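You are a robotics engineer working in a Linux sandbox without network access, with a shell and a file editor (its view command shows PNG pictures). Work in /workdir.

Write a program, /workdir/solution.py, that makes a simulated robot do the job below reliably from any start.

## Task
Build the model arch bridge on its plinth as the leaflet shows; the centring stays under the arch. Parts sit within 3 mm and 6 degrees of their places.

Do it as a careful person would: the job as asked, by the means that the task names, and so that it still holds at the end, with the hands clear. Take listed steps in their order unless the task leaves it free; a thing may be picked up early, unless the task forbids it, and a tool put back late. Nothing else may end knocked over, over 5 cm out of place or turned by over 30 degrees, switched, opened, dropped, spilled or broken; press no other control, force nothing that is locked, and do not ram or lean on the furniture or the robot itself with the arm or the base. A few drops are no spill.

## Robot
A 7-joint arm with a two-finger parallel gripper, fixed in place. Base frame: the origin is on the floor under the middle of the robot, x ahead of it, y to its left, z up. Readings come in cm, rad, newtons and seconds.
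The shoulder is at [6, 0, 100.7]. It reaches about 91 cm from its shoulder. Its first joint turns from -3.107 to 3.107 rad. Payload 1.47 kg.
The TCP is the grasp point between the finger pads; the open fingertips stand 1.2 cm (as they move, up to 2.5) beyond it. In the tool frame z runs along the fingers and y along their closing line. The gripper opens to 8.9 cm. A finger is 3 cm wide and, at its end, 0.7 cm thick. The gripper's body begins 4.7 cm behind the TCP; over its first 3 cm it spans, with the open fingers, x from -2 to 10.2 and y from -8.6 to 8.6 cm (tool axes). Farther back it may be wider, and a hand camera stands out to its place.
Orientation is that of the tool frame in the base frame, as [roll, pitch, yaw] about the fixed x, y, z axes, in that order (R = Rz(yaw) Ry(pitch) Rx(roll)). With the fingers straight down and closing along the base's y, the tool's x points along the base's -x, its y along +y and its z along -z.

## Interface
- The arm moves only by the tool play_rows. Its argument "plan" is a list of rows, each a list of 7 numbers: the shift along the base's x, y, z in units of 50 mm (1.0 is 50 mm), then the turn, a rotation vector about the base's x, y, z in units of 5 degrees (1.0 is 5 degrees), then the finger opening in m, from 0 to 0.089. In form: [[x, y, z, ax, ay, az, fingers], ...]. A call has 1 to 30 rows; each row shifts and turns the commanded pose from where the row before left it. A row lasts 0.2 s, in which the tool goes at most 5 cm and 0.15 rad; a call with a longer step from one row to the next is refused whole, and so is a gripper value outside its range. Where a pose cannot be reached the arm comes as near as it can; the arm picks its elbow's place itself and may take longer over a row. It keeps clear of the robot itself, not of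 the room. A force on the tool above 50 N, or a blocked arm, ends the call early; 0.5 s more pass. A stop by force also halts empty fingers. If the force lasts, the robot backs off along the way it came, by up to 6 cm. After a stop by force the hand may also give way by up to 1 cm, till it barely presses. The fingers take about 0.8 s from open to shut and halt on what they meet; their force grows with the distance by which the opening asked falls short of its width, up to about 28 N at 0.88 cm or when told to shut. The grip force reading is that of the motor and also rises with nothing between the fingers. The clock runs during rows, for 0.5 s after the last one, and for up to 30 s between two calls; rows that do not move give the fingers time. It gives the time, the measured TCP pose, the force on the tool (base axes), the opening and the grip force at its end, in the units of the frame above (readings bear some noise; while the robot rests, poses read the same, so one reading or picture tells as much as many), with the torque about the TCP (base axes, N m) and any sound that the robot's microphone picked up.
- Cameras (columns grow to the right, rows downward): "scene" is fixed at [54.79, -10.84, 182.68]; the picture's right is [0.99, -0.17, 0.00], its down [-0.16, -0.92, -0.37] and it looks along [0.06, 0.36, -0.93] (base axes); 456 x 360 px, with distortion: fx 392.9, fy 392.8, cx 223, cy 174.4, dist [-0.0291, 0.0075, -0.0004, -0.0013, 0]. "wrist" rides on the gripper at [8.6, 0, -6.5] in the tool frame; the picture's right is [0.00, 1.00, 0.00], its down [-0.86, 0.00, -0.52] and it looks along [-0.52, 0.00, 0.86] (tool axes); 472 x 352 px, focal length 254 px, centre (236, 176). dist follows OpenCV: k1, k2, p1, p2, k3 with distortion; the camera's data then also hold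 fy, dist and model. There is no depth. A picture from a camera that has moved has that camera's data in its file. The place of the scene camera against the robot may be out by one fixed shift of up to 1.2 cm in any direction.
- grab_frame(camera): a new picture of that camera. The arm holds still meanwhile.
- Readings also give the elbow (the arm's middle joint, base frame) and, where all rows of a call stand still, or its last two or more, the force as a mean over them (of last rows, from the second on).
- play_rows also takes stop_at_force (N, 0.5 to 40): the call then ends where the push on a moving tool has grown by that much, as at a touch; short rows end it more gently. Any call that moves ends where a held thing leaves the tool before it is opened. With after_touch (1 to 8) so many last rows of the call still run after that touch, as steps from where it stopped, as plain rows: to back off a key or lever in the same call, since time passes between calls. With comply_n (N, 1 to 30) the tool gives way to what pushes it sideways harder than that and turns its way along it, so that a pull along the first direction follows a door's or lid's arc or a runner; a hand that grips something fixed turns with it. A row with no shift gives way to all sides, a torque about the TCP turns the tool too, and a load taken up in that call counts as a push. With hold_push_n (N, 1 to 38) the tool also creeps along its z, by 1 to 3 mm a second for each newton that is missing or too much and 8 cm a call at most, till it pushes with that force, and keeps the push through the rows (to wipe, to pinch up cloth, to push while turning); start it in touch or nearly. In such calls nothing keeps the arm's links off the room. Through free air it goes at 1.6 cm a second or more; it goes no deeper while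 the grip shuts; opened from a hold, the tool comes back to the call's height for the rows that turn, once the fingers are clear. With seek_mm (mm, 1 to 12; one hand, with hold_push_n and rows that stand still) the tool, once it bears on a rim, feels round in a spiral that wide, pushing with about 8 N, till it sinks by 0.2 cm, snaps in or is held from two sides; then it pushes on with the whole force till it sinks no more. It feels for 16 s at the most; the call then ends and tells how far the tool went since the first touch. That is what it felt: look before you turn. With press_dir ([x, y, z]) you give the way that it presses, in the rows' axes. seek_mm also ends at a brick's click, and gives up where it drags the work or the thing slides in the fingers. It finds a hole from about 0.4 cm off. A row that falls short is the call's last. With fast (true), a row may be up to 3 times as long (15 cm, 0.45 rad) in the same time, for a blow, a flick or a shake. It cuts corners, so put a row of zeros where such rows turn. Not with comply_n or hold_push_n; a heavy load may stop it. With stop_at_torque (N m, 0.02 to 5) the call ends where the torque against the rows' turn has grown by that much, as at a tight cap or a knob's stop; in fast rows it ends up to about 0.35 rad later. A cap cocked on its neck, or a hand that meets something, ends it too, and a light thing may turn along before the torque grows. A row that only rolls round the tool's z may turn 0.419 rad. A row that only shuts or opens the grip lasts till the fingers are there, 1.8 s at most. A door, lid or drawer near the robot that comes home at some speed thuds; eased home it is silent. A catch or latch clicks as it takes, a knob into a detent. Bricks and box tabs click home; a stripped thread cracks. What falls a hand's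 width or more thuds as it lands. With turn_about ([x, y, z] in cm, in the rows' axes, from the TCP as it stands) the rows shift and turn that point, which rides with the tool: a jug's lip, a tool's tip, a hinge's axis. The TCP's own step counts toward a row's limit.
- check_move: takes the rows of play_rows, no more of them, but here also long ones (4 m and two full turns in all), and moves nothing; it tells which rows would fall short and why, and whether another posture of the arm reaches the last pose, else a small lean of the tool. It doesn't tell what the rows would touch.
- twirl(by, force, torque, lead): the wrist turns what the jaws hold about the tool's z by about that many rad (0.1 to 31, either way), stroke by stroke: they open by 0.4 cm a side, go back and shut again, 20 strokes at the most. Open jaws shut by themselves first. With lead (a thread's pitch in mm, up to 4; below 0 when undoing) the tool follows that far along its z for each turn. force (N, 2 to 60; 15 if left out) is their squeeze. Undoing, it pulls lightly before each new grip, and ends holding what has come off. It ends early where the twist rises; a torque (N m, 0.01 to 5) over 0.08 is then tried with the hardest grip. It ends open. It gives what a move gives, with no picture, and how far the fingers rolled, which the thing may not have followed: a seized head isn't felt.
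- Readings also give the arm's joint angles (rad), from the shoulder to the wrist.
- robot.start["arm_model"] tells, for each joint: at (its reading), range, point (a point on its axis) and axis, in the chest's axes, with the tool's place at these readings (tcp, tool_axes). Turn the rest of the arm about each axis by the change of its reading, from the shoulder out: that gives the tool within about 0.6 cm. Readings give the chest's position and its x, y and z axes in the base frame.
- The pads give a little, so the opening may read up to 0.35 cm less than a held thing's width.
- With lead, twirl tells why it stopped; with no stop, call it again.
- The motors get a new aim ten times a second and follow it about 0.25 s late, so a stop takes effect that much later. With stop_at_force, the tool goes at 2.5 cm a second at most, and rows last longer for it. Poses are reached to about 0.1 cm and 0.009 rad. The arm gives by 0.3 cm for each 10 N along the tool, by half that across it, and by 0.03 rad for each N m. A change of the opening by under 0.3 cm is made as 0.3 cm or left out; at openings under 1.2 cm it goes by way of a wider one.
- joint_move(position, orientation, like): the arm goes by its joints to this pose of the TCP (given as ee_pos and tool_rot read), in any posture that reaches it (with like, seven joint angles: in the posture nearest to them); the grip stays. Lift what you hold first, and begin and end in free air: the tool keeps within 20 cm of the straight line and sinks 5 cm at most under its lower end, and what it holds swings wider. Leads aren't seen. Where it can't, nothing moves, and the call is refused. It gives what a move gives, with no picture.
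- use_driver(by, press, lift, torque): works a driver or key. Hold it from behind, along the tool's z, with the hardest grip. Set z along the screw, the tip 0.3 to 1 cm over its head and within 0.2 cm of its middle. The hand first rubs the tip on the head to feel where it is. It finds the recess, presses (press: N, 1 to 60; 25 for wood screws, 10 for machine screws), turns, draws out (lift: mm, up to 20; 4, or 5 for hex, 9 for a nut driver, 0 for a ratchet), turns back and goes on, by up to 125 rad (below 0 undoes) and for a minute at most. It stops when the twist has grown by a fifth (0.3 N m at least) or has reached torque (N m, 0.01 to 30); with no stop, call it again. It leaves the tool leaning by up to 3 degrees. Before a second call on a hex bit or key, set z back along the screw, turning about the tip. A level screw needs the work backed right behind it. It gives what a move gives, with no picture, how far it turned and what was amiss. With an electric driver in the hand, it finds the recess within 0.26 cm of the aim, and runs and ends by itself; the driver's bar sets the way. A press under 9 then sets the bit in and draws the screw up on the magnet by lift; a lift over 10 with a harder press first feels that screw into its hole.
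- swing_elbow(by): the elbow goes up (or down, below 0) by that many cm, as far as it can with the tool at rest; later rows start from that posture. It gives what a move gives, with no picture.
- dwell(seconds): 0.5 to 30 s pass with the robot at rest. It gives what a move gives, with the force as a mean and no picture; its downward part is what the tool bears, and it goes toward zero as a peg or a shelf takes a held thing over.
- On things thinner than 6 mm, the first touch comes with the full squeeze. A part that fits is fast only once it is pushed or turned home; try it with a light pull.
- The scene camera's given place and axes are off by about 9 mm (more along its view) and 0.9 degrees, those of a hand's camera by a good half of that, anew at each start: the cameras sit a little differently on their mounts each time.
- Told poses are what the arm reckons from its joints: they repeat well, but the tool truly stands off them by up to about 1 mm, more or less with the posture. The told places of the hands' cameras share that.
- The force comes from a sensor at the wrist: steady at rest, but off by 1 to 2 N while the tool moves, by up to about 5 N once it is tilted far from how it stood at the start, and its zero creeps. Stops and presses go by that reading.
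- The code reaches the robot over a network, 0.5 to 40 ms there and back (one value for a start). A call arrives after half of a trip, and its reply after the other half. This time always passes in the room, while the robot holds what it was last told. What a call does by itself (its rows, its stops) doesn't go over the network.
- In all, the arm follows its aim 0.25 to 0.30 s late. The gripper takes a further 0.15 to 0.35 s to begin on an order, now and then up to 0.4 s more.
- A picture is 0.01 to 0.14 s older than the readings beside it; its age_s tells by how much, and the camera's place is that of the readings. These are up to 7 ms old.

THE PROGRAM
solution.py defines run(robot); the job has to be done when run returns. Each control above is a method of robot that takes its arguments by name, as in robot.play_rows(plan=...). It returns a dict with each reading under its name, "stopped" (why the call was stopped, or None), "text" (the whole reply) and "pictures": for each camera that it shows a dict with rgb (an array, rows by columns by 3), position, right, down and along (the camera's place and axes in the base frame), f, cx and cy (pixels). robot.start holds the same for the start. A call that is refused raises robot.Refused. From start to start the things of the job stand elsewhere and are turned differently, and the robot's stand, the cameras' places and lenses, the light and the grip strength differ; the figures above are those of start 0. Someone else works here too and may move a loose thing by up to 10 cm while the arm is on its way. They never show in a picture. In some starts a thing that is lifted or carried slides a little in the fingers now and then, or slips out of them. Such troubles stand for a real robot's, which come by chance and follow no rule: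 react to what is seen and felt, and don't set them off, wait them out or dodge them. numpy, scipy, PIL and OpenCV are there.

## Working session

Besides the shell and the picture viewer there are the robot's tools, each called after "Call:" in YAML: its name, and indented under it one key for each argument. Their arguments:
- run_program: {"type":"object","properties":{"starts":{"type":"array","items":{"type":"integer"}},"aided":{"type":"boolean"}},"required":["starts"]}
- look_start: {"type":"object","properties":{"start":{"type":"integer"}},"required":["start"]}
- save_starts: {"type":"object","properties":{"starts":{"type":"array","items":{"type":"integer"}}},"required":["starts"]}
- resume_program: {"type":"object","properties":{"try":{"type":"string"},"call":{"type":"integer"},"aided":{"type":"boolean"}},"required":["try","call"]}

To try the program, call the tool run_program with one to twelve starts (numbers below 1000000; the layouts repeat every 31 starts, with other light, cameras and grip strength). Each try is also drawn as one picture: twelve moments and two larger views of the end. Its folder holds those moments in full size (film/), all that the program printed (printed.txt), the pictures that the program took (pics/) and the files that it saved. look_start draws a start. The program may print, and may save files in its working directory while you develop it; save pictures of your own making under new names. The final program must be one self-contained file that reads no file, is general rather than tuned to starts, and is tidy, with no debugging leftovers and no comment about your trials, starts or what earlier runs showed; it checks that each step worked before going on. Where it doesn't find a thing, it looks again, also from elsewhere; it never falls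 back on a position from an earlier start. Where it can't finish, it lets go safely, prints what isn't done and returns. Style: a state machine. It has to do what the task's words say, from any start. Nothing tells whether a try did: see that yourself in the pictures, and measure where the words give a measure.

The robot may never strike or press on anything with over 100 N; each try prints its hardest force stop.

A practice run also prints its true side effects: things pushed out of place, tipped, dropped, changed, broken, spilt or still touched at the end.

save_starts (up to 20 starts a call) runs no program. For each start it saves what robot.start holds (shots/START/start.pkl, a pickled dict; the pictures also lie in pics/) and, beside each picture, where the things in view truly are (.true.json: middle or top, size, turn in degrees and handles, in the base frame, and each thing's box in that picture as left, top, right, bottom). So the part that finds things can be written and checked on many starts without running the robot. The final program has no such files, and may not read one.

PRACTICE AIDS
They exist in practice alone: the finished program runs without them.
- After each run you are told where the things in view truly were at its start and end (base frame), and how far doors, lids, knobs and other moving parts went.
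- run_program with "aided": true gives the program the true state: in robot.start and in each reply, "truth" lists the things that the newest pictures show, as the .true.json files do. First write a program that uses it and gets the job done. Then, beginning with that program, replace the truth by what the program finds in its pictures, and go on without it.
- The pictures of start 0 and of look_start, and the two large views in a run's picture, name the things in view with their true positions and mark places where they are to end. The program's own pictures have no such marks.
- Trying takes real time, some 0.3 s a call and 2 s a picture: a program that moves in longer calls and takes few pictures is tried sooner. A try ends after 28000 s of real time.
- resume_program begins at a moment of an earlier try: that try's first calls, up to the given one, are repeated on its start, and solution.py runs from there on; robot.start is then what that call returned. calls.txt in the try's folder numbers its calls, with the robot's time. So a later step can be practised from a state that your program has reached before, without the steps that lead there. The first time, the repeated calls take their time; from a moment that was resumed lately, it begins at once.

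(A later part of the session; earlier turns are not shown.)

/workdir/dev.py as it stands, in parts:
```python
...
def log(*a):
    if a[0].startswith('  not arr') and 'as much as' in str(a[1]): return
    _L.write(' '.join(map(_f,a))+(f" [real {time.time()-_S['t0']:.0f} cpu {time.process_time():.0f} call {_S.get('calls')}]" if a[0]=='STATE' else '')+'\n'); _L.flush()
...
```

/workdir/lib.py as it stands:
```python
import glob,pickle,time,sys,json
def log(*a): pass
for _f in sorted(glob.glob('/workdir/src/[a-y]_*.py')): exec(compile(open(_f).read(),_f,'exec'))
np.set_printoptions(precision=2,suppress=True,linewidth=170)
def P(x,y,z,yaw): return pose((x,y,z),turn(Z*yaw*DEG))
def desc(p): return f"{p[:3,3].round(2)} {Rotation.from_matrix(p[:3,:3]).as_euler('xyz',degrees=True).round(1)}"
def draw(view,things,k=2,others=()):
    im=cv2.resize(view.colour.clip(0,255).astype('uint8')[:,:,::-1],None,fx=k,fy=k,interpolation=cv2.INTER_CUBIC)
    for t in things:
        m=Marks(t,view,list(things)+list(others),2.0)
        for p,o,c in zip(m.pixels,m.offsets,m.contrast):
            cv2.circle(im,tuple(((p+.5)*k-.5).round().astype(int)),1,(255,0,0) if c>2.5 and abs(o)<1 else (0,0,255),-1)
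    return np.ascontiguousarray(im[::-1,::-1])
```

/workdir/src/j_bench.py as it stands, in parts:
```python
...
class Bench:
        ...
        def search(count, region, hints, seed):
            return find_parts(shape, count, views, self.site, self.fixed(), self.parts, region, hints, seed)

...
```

```bash
cd /workdir && for s in 21 0; do echo == $s; sed -n '/STATE lower/,$p' runs/012_start$s/log.txt | grep -vE "picture|held \[" | head -64 | cut -c1-430; done
```

```text
== 21
STATE lower 120.500 [real 284 cpu 52 call 57]
TRY 0 [ 0.    -0.175  0.   ] -0.006 gap 0.479
   call 61 play_rows stopped in row 3: it sank and bears again, or is held from t None []
time_s: 131.8 | ee_pos: [43.4, 36.0, 92.17] | tool_rot: [-3.14, 0.007, -0.794] | ft_force: [0.0, -0.3, 0.5] | mean force: [-0.41, -0.59, 4.22] | moment: [0.0, 0.0, 0.01] | grip_width: 4.39 | grip_force: 27.7 | joint angles: [0.89, 0.206, -0.134, 1.922, 0.042, 1.014, 1.531] | elbow: [13.5, 8.2, 128.29] | joints allow a turn about the tool's z of: [1.571, -4.712] | the tool went since the first touch: [0.14, 0.2, -0.5] | chest p
  RESULT seek gap -0.031 moved [-0.05   0.291 -0.509] f [ 0.001 -0.428  1.499] t 7.700
TRY 1 [0.    0.175 0.   ] -0.003 gap 0.460
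  caught [0.562 0.133 3.701] [-2.536  1.685  0.002]
    step 0 0.440 [0.203 0.906 5.103]
    step 1 0.460 [0.201 1.472 4.804]
    step 2 0.180 [-0.067 -0.777 -0.402]
  RESULT slide gap -0.040 moved [ 0.037 -0.373 -0.501] f [0.139 0.138 1.601] t 10.700
TRY 2 [0.    0.163 0.   ] -0.001 gap 0.460
time_s: 174.9 | ee_pos: [43.6, 36.37, 92.63] | tool_rot: [3.138, 0.009, -0.806] | ft_force: [-1.8, 1.0, 3.3] | mean force: [-0.23, -0.43, 4.74] | moment: [-0.02, -0.07, 0.02] | grip_width: 4.39 | grip_force: 28.1 | joint angles: [0.862, 0.216, -0.105, 1.892, 0.037, 1.038, 1.548] | elbow: [13.8, 8.29, 128.21] | joints allow a turn about the tool's z of: [1.571, -4.712] | the tool went since the first touch: [0.14, 0.36, -0.02] 
  RESULT seek gap 0.430 moved [-0.115  0.367 -0.029] f [-1.982 -0.587  4.597] t 18.200
TRY 3 [ 0.    -0.135  0.   ] -0.008 gap -0.081
TRY 4 [0.    0.134 0.   ] -0.003 gap 0.440
time_s: 208.2 | ee_pos: [43.6, 36.19, 92.59] | tool_rot: [-3.133, 0.007, -0.803] | ft_force: [-1.9, 1.5, 4.1] | mean force: [-0.49, -0.42, 4.75] | moment: [0.06, -0.12, 0.04] | grip_width: 4.39 | grip_force: 27.8 | joint angles: [0.836, 0.204, -0.079, 1.913, 0.026, 1.018, 1.55] | elbow: [13.71, 7.9, 128.31] | joints allow a turn about the tool's z of: [1.571, -4.712] | the tool went since the first touch: [0.18, 0.22, -0.05] |
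  RESULT seek gap 0.390 moved [-0.008  0.304 -0.049] f [-2.126 -0.024  5.098] t 18.200
TRY 5 [0.    0.159 0.   ] -0.003 gap 0.440
  caught [ 0.634 -0.221  4.   ] [-5.055  1.068 -0.002]
    step 0 0.410 [0.7   0.697 4.703]
    step 1 0.400 [0.768 1.335 4.304]
    step 2 0.390 [0.695 1.687 4.705]
  RESULT slide gap 0.310 moved [-0.027 -0.367 -0.131] f [ 0.209  0.779 -0.198] t 10.200
TRY 6 [ 0.    -0.093  0.   ] -0.002 gap 0.420
   call 123 play_rows stopped in row 3: it sank and bears again, or is held from t None []
time_s: 238.2 | ee_pos: [43.11, 35.37, 92.12] | tool_rot: [3.133, 0.005, -0.778] | ft_force: [0.1, -0.2, 0.6] | mean force: [-1.02, -0.88, 4.01] | moment: [0.04, -0.02, 0.0] | grip_width: 4.39 | grip_force: 27.5 | joint angles: [0.824, 0.192, -0.068, 1.939, 0.023, 1.021, 1.524] | elbow: [13.61, 7.59, 128.49] | joints allow a turn about the tool's z of: [1.571, -4.712] | the tool went since the first touch: [-0.17, -0.35, -0.51
  RESULT seek gap -0.080 moved [ 0.158 -0.351 -0.501] f [0.352 0.068 1.501] t 5.800
TRY 7 [ 0.  -0.1  0. ] -0.004 gap 0.420
  caught [-0.779 -0.651  3.897] [4.773 3.188 0.013]
    step 0 0.400 [-1.35   0.474  5.3  ]
    step 1 0.380 [-0.647  1.327  4.803]
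    step 2 0.370 [-0.433  0.974  4.902]
  RESULT slide gap 0.380 moved [ 0.03  -0.325 -0.041] f [-0.286  0.276  2.101] t 10.200
TRY 8 [ 0.    -0.108  0.   ] -0.000 gap 0.400
time_s: 281.4 | ee_pos: [43.4, 36.09, 92.59] | tool_rot: [3.135, 0.012, -0.798] | ft_force: [-1.6, 1.4, 3.7] | mean force: [-0.57, -0.4, 4.86] | moment: [0.1, -0.11, 0.04] | grip_width: 4.39 | grip_force: 27.5 | joint angles: [0.799, 0.208, -0.04, 1.902, 0.023, 1.038, 1.546] | elbow: [13.9, 7.89, 128.29] | joints allow a turn about the tool's z of: [1.571, -4.712] | the tool went since the first touch: [0.17, 0.29, -0.01] | ch
  RESULT seek gap 0.390 moved [-0.065  0.304 -0.009] f [-2.123 -0.59   5.196] t 18.100
  not arrived None [-0.09   0.12   0.32   0.001 -0.    -0.001]
TRY 9 [0.    0.178 0.   ] 0.007 gap 0.380
  caught [-0.002 -0.294  3.899] [-1.331  0.301 -0.   ]
    step 0 0.370 [0.275 0.837 4.603]
    step 1 0.370 [-0.224  1.755  4.305]
    step 2 0.370 [-0.154  1.825  4.605]
  RESULT slide gap 0.390 moved [ 0.023 -0.304  0.009] f [-0.286  0.418  1.701] t 10.200
TRY 10 [ 0.    -0.134  0.   ] -0.004 gap 0.359
time_s: 324.5 | ee_pos: [43.45, 35.89, 92.53] | tool_rot: [3.138, 0.009, -0.808] | ft_force: [-1.4, 1.0, 4.0] | mean force: [-0.37, -0.55, 4.77] | moment: [0.07, -0.08, 0.02] | grip_width: 4.39 | grip_force: 27.7 | joint angles: [0.778, 0.202, -0.019, 1.913, 0.014, 1.03, 1.56] | elbow: [13.91, 7.7, 128.3] | joints allow a turn about the tool's z of: [1.571, -4.712] | the tool went since the first touch: [0.22, 0.23, -0.03] | c
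  RESULT seek gap 0.329 moved [ 0.069  0.312 -0.029] f [-0.923 -0.231  5.099] t 18.300
TRY 11 [0.    0.096 0.   ] 0.008 gap 0.350
  caught [ 1.058 -0.363  5.   ] [-2.262  2.097  0.004]
    step 0 0.360 [0.911 0.91  4.703]
    step 1 0.340 [-0.292  1.116  4.903]
    step 2 0.340 [0.697 1.262 4.904]
  RESULT slide gap 0.350 moved [-0.055 -0.425 -0.001] f [-0.782  0.627  2.001] t 10.200
TRY 12 [ 0.    -0.092  0.   ] 0.002 gap 0.360
time_s: 367.0 | ee_pos: [43.51, 35.99, 92.54] | tool_rot: [3.131, 0.007, -0.798] | ft_force: [-2.3, 0.7, 4.7] | mean force: [-0.47, -0.67, 4.83] | moment: [-0.01, -0.05, -0.01] | grip_width: 4.39 | grip_force: 27.6 | joint angles: [0.759, 0.211, 0.003, 1.899, 0.007, 1.04, 1.555] | elbow: [14.19, 7.8, 128.19] | joints allow a turn about the tool's z of: [1.571, -4.712] | the tool went since the first touch: [0.19, 0.3, -0.03] |
  RESULT seek gap 0.340 moved [-0.058  0.353 -0.019] f [-0.993 -0.586  5.697] t 18.200
TRY 13 [0.    0.158 0.   ] 0.002 gap 0.330
  caught [ 0.494 -0.933  5.498] [-2.676  1.879  0.003]
    step 0 0.320 [0.132 0.976 5.203]
    step 1 0.320 [0.698 1.121 4.904]
    step 2 0.300 [0.695 1.685 5.205]
  RESULT slide gap 0.320 moved [-0.005 -0.389 -0.011] f [0.137 0.56  2.202] t 10.200
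  gap 0.330 [-0.073  0.207  1.701] [0.01 0.03 0.01]
  caught [ 0.421 -0.152  4.3  ] [-3.442 -0.301 -0.004]
== 0
STATE lower 117.300 [real 277 cpu 50 call 58]
TRY 0 [ 0.    -0.175  0.   ] -0.006 gap 0.462
   call 62 play_rows stopped in row 3: it sank and bears again, or is held from t None []
time_s: 128.1 | ee_pos: [72.03, 21.46, 91.8] | tool_rot: [3.14, -0.169, -0.787] | ft_force: [0.2, 0.0, 1.0] | mean force: [0.15, 0.05, 4.43] | moment: [-0.07, 0.07, -0.02] | grip_width: 4.4 | grip_force: 27.8 | joint angles: [0.449, 0.826, -0.157, 1.007, -0.04, 1.246, 1.145] | elbow: [28.9, 10.08, 116.81] | joints allow a turn about the tool's z of: [2.094, -4.363] | the tool went since the first touch: [0.14, 0.28, -0.52] | c
  RESULT seek gap -0.068 moved [-0.106  0.305 -0.529] f [ 0.142 -0.145  1.6  ] t 7.100
TRY 1 [0.    0.175 0.   ] -0.003 gap 0.453
  caught [1.132 0.417 3.701] [-3.698  0.255  0.001]
    step 0 0.443 [-0.706  0.556  5.001]
    step 1 0.163 [ 0.212 -0.212 -0.1  ]
  RESULT slide gap -0.057 moved [ 0.007 -0.246 -0.511] f [0.566 0.561 2.201] t 8.700
TRY 2 [0.    0.163 0.   ] -0.001 gap 0.433
   call 84 play_rows stopped in row 3: it sank and bears again, or is held from t None []
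time_s: 159.6 | ee_pos: [71.86, 21.04, 91.8] | tool_rot: [3.141, -0.168, -0.791] | ft_force: [0.3, 1.0, 1.3] | mean force: [0.03, 0.42, 4.76] | moment: [-0.08, 0.03, -0.01] | grip_width: 4.4 | grip_force: 28.3 | joint angles: [0.445, 0.808, -0.159, 1.038, -0.038, 1.23, 1.143] | elbow: [28.71, 9.9, 117.18] | joints allow a turn about the tool's z of: [2.094, -4.363] | the tool went since the first touch: [-0.26, -0.41, -0.51] |
  RESULT seek gap -0.067 moved [ 0.106 -0.459 -0.501] f [-0.212  0.209  1.6  ] t 8.700
TRY 3 [ 0.    -0.135  0.   ] -0.008 gap 0.392
  caught [-0.07  -0.787  4.298] [-3.473  2.899  0.007]
    step 0 0.402 [0.425 0.981 4.102]
    step 1 0.402 [0.284 1.123 4.002]
    step 2 0.152 [ 0.141 -0.282 -0.401]
  RESULT slide gap -0.088 moved [-0.    -0.324 -0.481] f [-0.141 -0.569  1.499] t 10.500
TRY 4 [0.    0.134 0.   ] -0.003 gap 0.423
time_s: 202.5 | ee_pos: [72.24, 21.77, 92.26] | tool_rot: [3.138, -0.175, -0.792] | ft_force: [-2.3, 1.5, 5.9] | mean force: [0.05, 0.44, 5.2] | moment: [-0.13, 0.13, -0.04] | grip_width: 4.4 | grip_force: 27.7 | joint angles: [0.452, 0.843, -0.161, 0.965, -0.042, 1.271, 1.154] | elbow: [29.09, 10.31, 116.31] | joints allow a turn about the tool's z of: [2.094, -4.363] | the tool went since the first touch: [0.13, 0.38, -0.01]
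  RESULT seek gap 0.393 moved [-0.141  0.382 -0.029] f [-2.332 -1.072  5.898] t 18.100
  not arrived None [-0.04  0.07  0.39  0.    0.    0.  ]
TRY 5 [0.    0.159 0.   ] -0.003 gap 0.433
  caught [-0.494 -0.361  3.599] [4.862 1.077 0.001]
    step 0 0.393 [-0.14   0.981  4.602]
    step 1 0.423 [-0.14   1.546  4.503]
    step 2 0.423 [-0.14   1.546  4.803]
  RESULT slide gap 0.413 moved [ 0.028 -0.382 -0.021] f [-0.707  0.845  1.902] t 10.300
TRY 6 [ 0.    -0.093  0.   ] -0.002 gap 0.412
   call 132 play_rows stopped in row 3: it sank and bears again, or is held from t None []
time_s: 236.3 | ee_pos: [71.5, 20.94, 91.73] | tool_rot: [3.134, -0.171, -0.799] | ft_force: [0.5, 0.6, 0.9] | mean force: [-0.06, 0.7, 4.75] | moment: [-0.08, 0.04, -0.03] | grip_width: 4.4 | grip_force: 27.9 | joint angles: [0.454, 0.794, -0.162, 1.061, -0.045, 1.227, 1.157] | elbow: [28.41, 10.01, 117.51] | joints allow a turn about the tool's z of: [2.094, -4.538] | the tool went since the first touch: [-0.44, -0.23, -0.52
  RESULT seek gap -0.138 moved [-0.156 -0.466 -0.551] f [-0.212 -0.356  1.299] t 8.900
TRY 7 [ 0.  -0.1  0. ] -0.004 gap 0.352
  caught [-0.424 -0.432  3.699] [3.347 2.03  0.003]
    step 0 0.352 [0.425 0.556 4.701]
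    step 1 0.362 [-0.918  0.202  4.901]
    step 2 0.352 [-0.847  0.555  5.201]
  RESULT slide gap 0.382 moved [-0.035 -0.361  0.029] f [-0.636  0.208  1.901] t 10.000
TRY 8 [ 0.    -0.108  0.   ] -0.000 gap 0.392
time_s: 278.9 | ee_pos: [72.04, 21.48, 92.24] | tool_rot: [3.135, -0.166, -0.799] | ft_force: [-1.7, 1.4, 6.2] | mean force: [0.09, 0.63, 5.22] | moment: [-0.06, 0.16, -0.02] | grip_width: 4.4 | grip_force: 28.0 | joint angles: [0.447, 0.838, -0.159, 0.97, -0.038, 1.276, 1.154] | elbow: [29.11, 10.21, 116.4] | joints allow a turn about the tool's z of: [2.094, -4.363] | the tool went since the first touch: [0.11, 0.33, 0.0] | 
  RESULT seek gap 0.362 moved [-0.163  0.332 -0.029] f [-1.554 -1.003  6.498] t 18.100
  not arrived None [-0.05   0.16   0.4    0.001  0.001 -0.009]
TRY 9 [0.    0.178 0.   ] 0.007 gap 0.403
  caught [-0.848 -1.281  3.898] [4.835 3.279 0.006]
    step 0 0.383 [-0.14   0.699  4.101]
    step 1 0.363 [-0.282  1.406  3.903]
    step 2 0.363 [0.284 1.263 4.603]
  RESULT slide gap 0.353 moved [-0.035 -0.361 -0.051] f [-0.848  0.279  1.901] t 10.000
TRY 10 [ 0.    -0.134  0.   ] -0.004 gap 0.392
time_s: 321.3 | ee_pos: [71.99, 21.54, 92.23] | tool_rot: [3.14, -0.17, -0.79] | ft_force: [-1.6, 1.3, 5.5] | mean force: [0.09, 0.43, 5.35] | moment: [-0.1, 0.1, -0.03] | grip_width: 4.4 | grip_force: 28.2 | joint angles: [0.45, 0.826, -0.157, 0.997, -0.042, 1.257, 1.148] | elbow: [28.9, 10.1, 116.8] | joints allow a turn about the tool's z of: [2.094, -4.363] | the tool went since the first touch: [0.11, 0.35, -0.03] | chest
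  RESULT seek gap 0.362 moved [-0.17   0.368 -0.029] f [-2.191 -1.213  5.698] t 18.100
  not arrived None [-0.06   0.09   0.35   0.002 -0.004  0.004]
TRY 11 [0.    0.096 0.   ] 0.008 gap 0.353
  caught [-0.353 -0.362  3.999] [2.998 1.03  0.001]
    step 0 0.343 [0.355 0.626 5.201]
    step 1 0.343 [0.355 2.041 4.604]
    step 2 0.333 [-0.07   1.901  4.204]
  RESULT slide gap 0.353 moved [-0.021 -0.318 -0.001] f [-0.565  0.986  2.202] t 10.300
TRY 12 [ 0.    -0.092  0.   ] 0.002 gap 0.382
time_s: 364.3 | ee_pos: [72.01, 21.54, 92.21] | tool_rot: [3.133, -0.168, -0.785] | ft_force: [-1.3, 1.3, 5.5] | mean force: [0.33, 0.51, 5.34] | moment: [-0.04, 0.17, -0.02] | grip_width: 4.4 | grip_force: 27.9 | joint angles: [0.449, 0.836, -0.157, 0.977, -0.042, 1.272, 1.143] | elbow: [29.09, 10.21, 116.5] | joints allow a turn about the tool's z of: [2.094, -4.363] | the tool went since the first touch: [0.15, 0.36, -0.03]
  RESULT seek gap 0.342 moved [-0.184  0.396 -0.039] f [-1.696 -0.436  5.899] t 18.100
  not arrived None [-0.08   0.19   0.33  -0.001 -0.007 -0.   ]
```

```bash
cd /workdir && for s in 11 4; do echo == $s; sed -n '/STATE lower/,$p' runs/012_start$s/log.txt | grep -E "TRY|RESULT|TROUBLE|steady|pushed" | head -44 | cut -c1-150; done
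```

```text
== 11
TRY 0 [ 0.    -0.175  0.   ] -0.006 gap 0.495
  RESULT seek gap -0.035 moved [-0.149  0.277 -0.529] f [-0.92  -0.931  4.398] t 18.100
TRY 1 [0.    0.175 0.   ] -0.003 gap 0.456
  RESULT slide gap 0.416 moved [ 0.036 -0.318 -0.041] f [ 0.    -0.141 -0.2  ] t 10.100
TRY 2 [0.    0.163 0.   ] -0.001 gap 0.446
  RESULT seek gap 0.436 moved [-0.185  0.339 -0.009] f [-1.771  0.197  5.099] t 18.100
TRY 3 [ 0.    -0.135  0.   ] -0.008 gap 0.445
  RESULT slide gap 0.305 moved [-0.015  0.269 -0.139] f [-0.069 -0.919 -0.202] t 10.000
TRY 4 [0.    0.134 0.   ] -0.003 gap 0.446
  RESULT seek gap -0.084 moved [-0.331 -0.318 -0.531] f [-0.213 -0.074  1.3  ] t 9.000
TRY 5 [0.    0.159 0.   ] -0.003 gap 0.406
  RESULT slide gap 0.406 moved [-0.035 -0.318 -0.001] f [0.068 0.632 2.001] t 10.100
TRY 6 [ 0.    -0.093  0.   ] -0.002 gap 0.375
  RESULT seek gap -0.095 moved [ 0.05  -0.105 -0.47 ] f [ 2.194 -2.625  6.396] t 18.200
TRY 7 [ 0.  -0.1  0. ] -0.004 gap 0.385
  RESULT slide gap 0.365 moved [-0.042 -0.339 -0.021] f [0.704 0.847 1.502] t 10.200
TRY 8 [ 0.    -0.108  0.   ] -0.000 gap 0.415
  RESULT seek gap -0.125 moved [ 0.376 -0.33  -0.54 ] f [-0.501  1.758  4.203] t 18.100
TRY 9 [0.    0.178 0.   ] 0.007 gap 0.416
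  RESULT slide gap 0.416 moved [-0.028 -0.269 -0.001] f [-0.356  0.49   2.101] t 10.000
TRY 10 [ 0.    -0.134  0.   ] -0.004 gap 0.435
  RESULT seek gap 0.365 moved [-0.34   0.141 -0.07 ] f [ 0.07  -1.641  7.197] t 18.200
TRY 11 [0.    0.096 0.   ] 0.008 gap 0.686
  RESULT slide gap 0.686 moved [0.049 0.375 0.001] f [-0.143  0.421  1.601] t 10.200
TRY 12 [ 0.    -0.092  0.   ] 0.002 gap 0.695
  RESULT seek gap 0.695 moved [-0.171  0.367  0.001] f [-1.84  -0.58   4.798] t 18.100
TRY 13 [0.    0.158 0.   ] 0.002 gap 0.666
  RESULT slide gap 0.686 moved [0.035 0.347 0.021] f [0.069 0.35  1.701] t 10.000
TROUBLE the pier doesn't go into its place
  steady [ 0.019 -0.009  0.015 -0.    -0.001 -0.   ] [0.43]
  steady [-0.     0.009 -0.     0.    -0.    -0.   ] [0.57]
  steady [ 0.119  0.034  0.012  0.001 -0.003 -0.002] [0.38]
  steady [ 0.119  0.026  0.011  0.001 -0.003 -0.002] [0.23]
TRY 0 [ 0.    -0.175  0.   ] -0.006 gap 0.486
  RESULT seek gap 0.456 moved [-0.093  0.417 -0.029] f [-2.052 -0.935  5.397] t 18.200
TRY 1 [0.    0.175 0.   ] -0.003 gap 0.457
  RESULT slide gap 0.437 moved [-0.035 -0.318 -0.021] f [-0.001 -0.005  2.2  ] t 9.900
TRY 2 [0.    0.163 0.   ] -0.001 gap 0.477
  RESULT seek gap 0.447 moved [-0.1    0.396 -0.029] f [-1.911 -0.653  5.898] t 18.100
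TRY 3 [ 0.    -0.135  0.   ] -0.008 gap 0.446
  RESULT slide gap 0.436 moved [-0.056 -0.34  -0.011] f [-0.142  0.139  1.2  ] t 9.800
TRY 4 [0.    0.134 0.   ] -0.003 gap 0.497
  RESULT seek gap 0.437 moved [-0.135  0.36  -0.059] f [-2.335 -0.654  5.897] t 18.200
TRY 5 [0.    0.159 0.   ] -0.003 gap 0.407
== 4
TRY 0 [ 0.    -0.175  0.   ] -0.006 gap 0.494
  RESULT seek gap 0.004 moved [-0.317  0.093 -0.49 ] f [-1.    -2.268  5.996] t 18.200
TRY 1 [0.    0.175 0.   ] -0.003 gap 0.524
  RESULT slide gap 0.414 moved [-0.071 -0.353 -0.11 ] f [-0.071  0.071  0.2  ] t 10.500
TRY 2 [0.    0.163 0.   ] -0.001 gap 0.574
  RESULT seek gap -0.016 moved [ 0.107 -0.417 -0.59 ] f [-0.144 -0.426  1.799] t 9.800
TRY 3 [ 0.    -0.135  0.   ] -0.008 gap 0.474
  RESULT slide gap 0.444 moved [-0.007 -0.346 -0.03 ] f [0.492 0.635 1.801] t 10.600
TRY 4 [0.    0.134 0.   ] -0.003 gap 0.464
  RESULT seek gap 0.454 moved [-0.17   0.226 -0.01 ] f [-1.916 -0.074  4.197] t 18.200
TRY 5 [0.    0.159 0.   ] -0.003 gap 0.444
  RESULT slide gap 0.424 moved [-0.007 -0.403 -0.02 ] f [-0.073  0.635  1.5  ] t 10.500
TRY 6 [ 0.    -0.093  0.   ] -0.002 gap 0.474
  RESULT seek gap 0.434 moved [-0.191  0.304 -0.04 ] f [-2.271 -0.287  5.196] t 18.300
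TRY 7 [ 0.  -0.1  0. ] -0.004 gap 0.434
  RESULT slide gap 0.434 moved [ 0.014 -0.382 -0.   ] f [-0.356  0.211  1.7  ] t 10.500
TRY 8 [ 0.    -0.108  0.   ] -0.000 gap 0.424
  RESULT seek gap 0.404 moved [-0.056  0.283 -0.02 ] f [-1.917 -0.216  4.797] t 18.200
TRY 9 [0.    0.178 0.   ] 0.007 gap 0.424
  RESULT slide gap 0.404 moved [-0.    -0.354 -0.02 ] f [-0.285  0.281  1.7  ] t 10.600
TRY 10 [ 0.    -0.134  0.   ] -0.004 gap 0.424
  RESULT seek gap 0.404 moved [-0.127  0.325 -0.02 ] f [-2.271 -0.569  5.296] t 18.200
TRY 11 [0.    0.096 0.   ] 0.008 gap 0.384
  RESULT slide gap 0.344 moved [-0.078 -0.361 -0.04 ] f [0.705 0.14  1.601] t 10.500
TRY 12 [ 0.    -0.092  0.   ] 0.002 gap 0.404
  RESULT seek gap 0.354 moved [-0.134  0.318 -0.05 ] f [-2.059 -0.499  5.196] t 18.300
TRY 13 [0.    0.158 0.   ] 0.002 gap 0.394
  RESULT slide gap 0.374 moved [-0.    -0.368 -0.02 ] f [-0.569  0.281  2.099] t 10.500
TROUBLE the pier doesn't go into its place
  steady [-0.018  0.014 -0.007  0.     0.001  0.   ] [0.17]
  steady [-0.004  0.006 -0.002  0.     0.    -0.   ] [0.2]
  steady [ 0.203 -0.158 -0.02  -0.003 -0.004 -0.002] [0.39]
  steady [ 0.201 -0.161 -0.019 -0.003 -0.004 -0.002] [0.3]
TRY 0 [ 0.    -0.175  0.   ] -0.006 gap 0.497
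  RESULT seek gap 0.427 moved [-0.389  0.177 -0.07 ] f [ 0.485 -1.066  5.9  ] t 18.200
TRY 1 [0.    0.175 0.   ] -0.003 gap 0.408
  RESULT slide gap 0.428 moved [-0.014 -0.396  0.02 ] f [0.139 0.14  1.8  ] t 10.500
TRY 2 [0.    0.163 0.   ] -0.001 gap 0.428
  RESULT seek gap 0.408 moved [-0.113  0.283 -0.02 ] f [-2.059 -0.64   5.396] t 18.300
TRY 3 [ 0.    -0.135  0.   ] -0.008 gap 0.397
  RESULT slide gap 0.317 moved [ 0.028 -0.41  -0.08 ] f [0. 0. 0.] t 10.600
TRY 4 [0.    0.134 0.   ] -0.003 gap 0.408
  RESULT seek gap 0.378 moved [-0.063  0.304 -0.03 ] f [-1.917  0.067  5.197] t 18.200
TRY 5 [0.    0.159 0.   ] -0.003 gap 0.378
```

```bash
cd /workdir
python - <<'E'
import re,glob,numpy as np
for st in ('line_up','inspect','check'):
    v=[]
    for f in sorted(glob.glob('runs/011_*/log.txt')):
        s=None
        for l in open(f):
            if l.startswith('STATE'): s=l.split()[1]
            if l.startswith('MOVE'): mv=l.split('->')[1][:18]
            if s==st and 'steady' in l: v.append((float(re.search(r'\] \[([\d.]+)',l)[1]),f[9:16],mv))
    v.sort(); print(st,len(v),np.percentile([a[0] for a in v],[0,5,25,50]),v[:8])
E
grep -n "site" src/[h-m]_*.py | cut -c1-170
```

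```text
line_up 112 [0.     0.0495 0.7    0.775 ] [(0.0, 'start0/', ' roadway kind 54 o'), (0.0, 'start11', ' roadway kind 18 o'), (0.0, 'start2/', ' roadway kind 54 o'), (0.0, 'start21', ' roadway kind 54 o'), (0.0, 'start4/', ' roadway kind 18 o'), (0.0, 'start6/', ' roadway kind 18 o'), (0.09, 'start4/', ' roadway kind 18 o'), (0.14, 'start11', ' roadway kind 18 o')]
inspect 182 [0.63 0.72 0.81 0.86] [(0.63, 'start21', ' roadway kind 54 o'), (0.64, 'start11', ' roadway kind 18 o'), (0.67, 'start0/', ' roadway kind 54 o'), (0.67, 'start2/', ' arch stone mid[-2'), (0.67, 'start6/', ' left upper stone '), (0.69, 'start21', ' left upper stone '), (0.7, 'start0/', ' right lower stone'), (0.7, 'start0/', ' right upper stone')]
check 18 [0.77   0.8295 0.8825 0.91  ] [(0.77, 'start6/', ' roadway kind 18 o'), (0.84, 'start0/', ' roadway kind 54 o'), (0.87, 'start6/', ' roadway kind 18 o'), (0.87, 'start6/', ' roadway kind 18 o'), (0.88, 'start2/', ' roadway kind 54 o'), (0.89, 'start11', ' roadway kind 18 o'), (0.9, 'start21', ' roadway kind 54 o'), (0.9, 'start4/', ' roadway kind 18 o')]
src/j_bench.py:15:    """Where the site and the parts are."""
src/j_bench.py:18:        self.arm, self.site, self.parts = arm, np.eye(4), []
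src/j_bench.py:22:        return [Thing(shape, self.site) for shape in shapes or (BOARD, DESK_TOP, PLINTH, LEAFLET)]
src/j_bench.py:36:            if part.shape is slot.shape and np.all(np.less(slot.miss(self.site, part), limits)):
src/j_bench.py:45:        along = self.site[:3, 0]
src/j_bench.py:53:        between = np.mean([pier.at[:3, 3] for pier in piers], axis=0) - self.site[:3, 3]
src/j_bench.py:54:        outwards = np.sign((target[:3, 3] - self.site[:3, 3]) @ along) * (slot.shape is STONE)
src/j_bench.py:58:        """A picture of a place of the site frame, with the camera on the side `yaw` (degrees) if it can be."""
src/j_bench.py:59:        heading = np.arctan2(self.site[1, 0], self.site[0, 0])
src/j_bench.py:60:        return self.arm.look(apply(self.site, (x, y, z)), distance, heading + yaw * DEG, tilt * DEG,
src/j_bench.py:63:    def find_site(self, scene_picture, side):
src/j_bench.py:66:        self.site, score = guess_site([scene_picture], shoulder)
src/j_bench.py:70:        guess, score = guess_site([self.arm.last_picture], shoulder)
src/j_bench.py:76:        self.site = plinth.at
src/j_bench.py:78:        ray, results = unit(self.site[:3, 3] - views[0].camera[:3, 3]), []
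src/j_bench.py:80:            plinth.at, mount.correction = shifted(self.site, depth * ray), np.eye(4)
src/j_bench.py:85:        score, self.site, mount.correction, slacks = max(results, key=lambda result: result[0])
src/j_bench.py:86:        log("site", [round(r[0], 2) for r in results], self.site[:3, 3], difference(np.eye(4), mount.correction))
src/j_bench.py:133:            return find_parts(shape, count, views, self.site, self.fixed(), self.parts, region, hints, seed)
src/j_bench.py:137:            hints += [self.site @ slot.ways[0] for slot in SLOTS if slot.shape is shape]
src/j_bench.py:139:                x, y, _ = apply(inverse(self.site), part.middle)
src/k_plan.py:56:        site = self.bench.site
src/k_plan.py:57:        obstacles = obstacles or self.bench.fixed() + [Thing(s.shape, site @ s.ways[0]) for s in SLOTS
src/k_plan.py:59:        targets = site @ np.array(slot.ways)
src/k_plan.py:66:        site = self.bench.site
src/k_plan.py:70:        room = np.min([thing.distance(apply(site, places)) for thing in things] + rims, axis=0)
src/k_plan.py:71:        reach = norm(apply(site, places) - self.kinematics.shoulder)
src/k_plan.py:78:        spots = site @ poses(origins, turns)
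src/k_plan.py:135:        astray = [part for part in loose if plinth.distance(part.middle * [1, 1, 0] + bench.site[2, 3] * Z) < 0.5]
src/k_plan.py:163:        places += [apply(bench.site @ slot.ways[0], slot.shape.middle) for slot in slots
src/m_job.py:46:        self.plinth_views = self.bench.find_site(picture, -90 + (0, 40, -40)[self.troubles % 3])
src/m_job.py:70:        x, y, z = apply(inverse(bench.site), self.focus)
src/m_job.py:158:        beside = shifted(hover @ inverse(held.at), -4.5 * bench.site[:3, 1])
src/m_job.py:178:        self.move.target = slot.nearest(bench.site, target)
src/m_job.py:204:            log("  gap", gap, (arm.force - unloaded[0]) @ self.bench.site[:3, :3], arm.moment - unloaded[1])
src/m_job.py:221:            log("  pushed", (arm.force - unloaded[0]) @ self.bench.site[:3, :3])
src/m_job.py:226:        arm, axes = self.arm, self.bench.site[:3, :3]
src/m_job.py:273:            self.focus = np.r_[apply(arm.aim @ arm.held.at, arm.held.shape.middle)[:2], bench.site[2, 3] + 3]
src/m_job.py:277:        arm.withdraw(bench.fixed() + bench.parts, bench.site[2, 3] + CLEAR)
src/m_job.py:299:            arm.slide(shifted(arm.aim, (bench.site[2, 3] + DESK - arm.aim[2, 3]) * Z), speed=2.5, touch=3)
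src/m_job.py:303:            arm.withdraw(bench.fixed() + bench.parts, bench.site[2, 3] + CLEAR + 3)
```

```bash
cd /workdir && python - <<'E'
import re,glob,numpy as np
for f in sorted(glob.glob('runs/011_*/log.txt')):
    s=None;o=[]
    for l in open(f):
        if l.startswith('STATE'): s=l.split()[1]
        if l.startswith('MOVE'): mv=l.split('->')[1].split(' kind')[0][:18]; new=1
        if s=='line_up' and 'steady' in l:
            a=eval(re.search(r'\] (\[.*\])',l)[1]); 
            if new: o.append('|'+''.join(w[0] for w in mv.split())); new=0
            o.append(f"{a[0]:.2f}/{max(a):.2f}")
    print(f[9:16],' '.join(o))
E
grep -E "picture|MOVE" runs/011_start4/log.txt | grep -A6 -E "roadway|left pier" | cut -c1-90; python rec.py 011_start4 70 71 72 15 16 17
```

```text
start0/ |rp 0.85/0.85 0.86/0.86 |lp 0.88/0.88 0.87/0.92 |c 0.84/0.93 0.72/0.83 |lls 0.76/0.95 0.76/0.94 |rls 0.83/0.96 |lus 0.73/0.99 0.76/0.98 |rus 0.71/0.94 0.70/0.94 |k 0.66/0.91 0.68/0.99 |r 0.64/0.98 0.00/0.00
start11 |lp 0.86/0.86 0.77/0.77 |rp 0.77/0.77 0.81/0.81 |c 0.87/0.91 0.64/0.98 |lls 0.83/0.95 0.83/0.95 0.81/0.97 |rls 0.80/0.85 0.78/0.88 |lus 0.72/0.99 0.87/0.98 |rus 0.73/0.91 0.90/0.96 |k 0.64/0.96 0.76/0.86 |r 0.14/0.95 0.00/0.00
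start2/ |rp 0.79/0.79 0.71/0.71 |lp 0.94/0.94 0.96/0.96 |c 0.88/0.97 0.88/0.92 |lls 0.90/0.95 0.91/0.94 |rls 0.77/0.98 |lus 0.87/0.98 0.92/0.97 |rus 0.92/0.99 0.85/0.99 |k 0.87/0.99 0.85/0.98 |r 0.17/0.99 0.00/0.00
start21 |lp 0.87/0.87 0.76/0.76 |lp 0.87/0.87 0.76/0.76 |rp 0.88/0.88 0.94/0.94 |c 0.83/0.97 0.64/0.97 |lls 0.78/0.95 |rls 0.76/0.93 0.76/0.83 |rus 0.78/0.98 0.75/0.94 |lus 0.72/0.98 0.85/0.97 |k 0.69/0.96 0.74/0.92 |r 0.46/0.98 0.00/0.00
start4/ |lp 0.88/0.88 0.85/0.85 |rp 0.91/0.91 0.92/0.92 |c 0.83/0.91 0.79/0.93 |rls 0.88/0.93 |lls 0.90/0.92 |lus 0.80/0.95 0.84/0.98 |rus 0.77/0.94 0.88/0.97 |k 0.77/0.97 0.87/0.90 |r 0.09/0.99 0.00/0.00
start6/ |lp 0.88/0.88 0.86/0.86 |rp 0.78/0.78 0.88/0.88 |c 0.77/0.97 0.67/0.93 |rls 0.58/0.90 0.57/0.94 |lls 0.78/0.97 |lus 0.64/0.98 0.69/0.95 0.69/0.96 |rus 0.76/0.97 0.69/0.99 |k 0.77/0.98 0.79/0.93 |rus 0.80/0.96 0.77/0.93 |lus 0.66/1.00 0.68/0.97 |k 0.74/0.99 0.70/0.96 |r 0.19/0.99 0.00/0.00
MOVE pier mid[-22.89   5.92   5.3 ] rpy[ -0.1   0.  163.5] err[-0.05  0.07  0.12] -> left 
picture #12 call40 cam[-15.6   3.5  26.4]
picture #13 call43 cam[-15.5   3.5  19.6]
picture #14 call48 cam[-15.6   3.3  18.5]
picture #15 call53 cam[-2.  -4.8 18.7]
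picture #16 call56 cam[-1.9 -0.3 18.6]
picture #17 call65 cam[-1.9 -0.2 17.6]
--
MOVE roadway mid[ -0.   -13.02   1.  ] rpy[  -0.     0.1 -179. ] err[-0.03  0.01  0.14] ->
picture #68 call314 cam[ 11.9 -13.1  19.7]
picture #69 call317 cam[ 12.  -13.   12.8]
picture #70 call322 cam[ 12.  -13.1  11.7]
picture #71 call326 cam[11.8 -4.8 22.2]
picture #72 call329 cam[11.9 -0.3 22.3]
picture #73 call338 cam[  7.3 -13.2  29.9]
```

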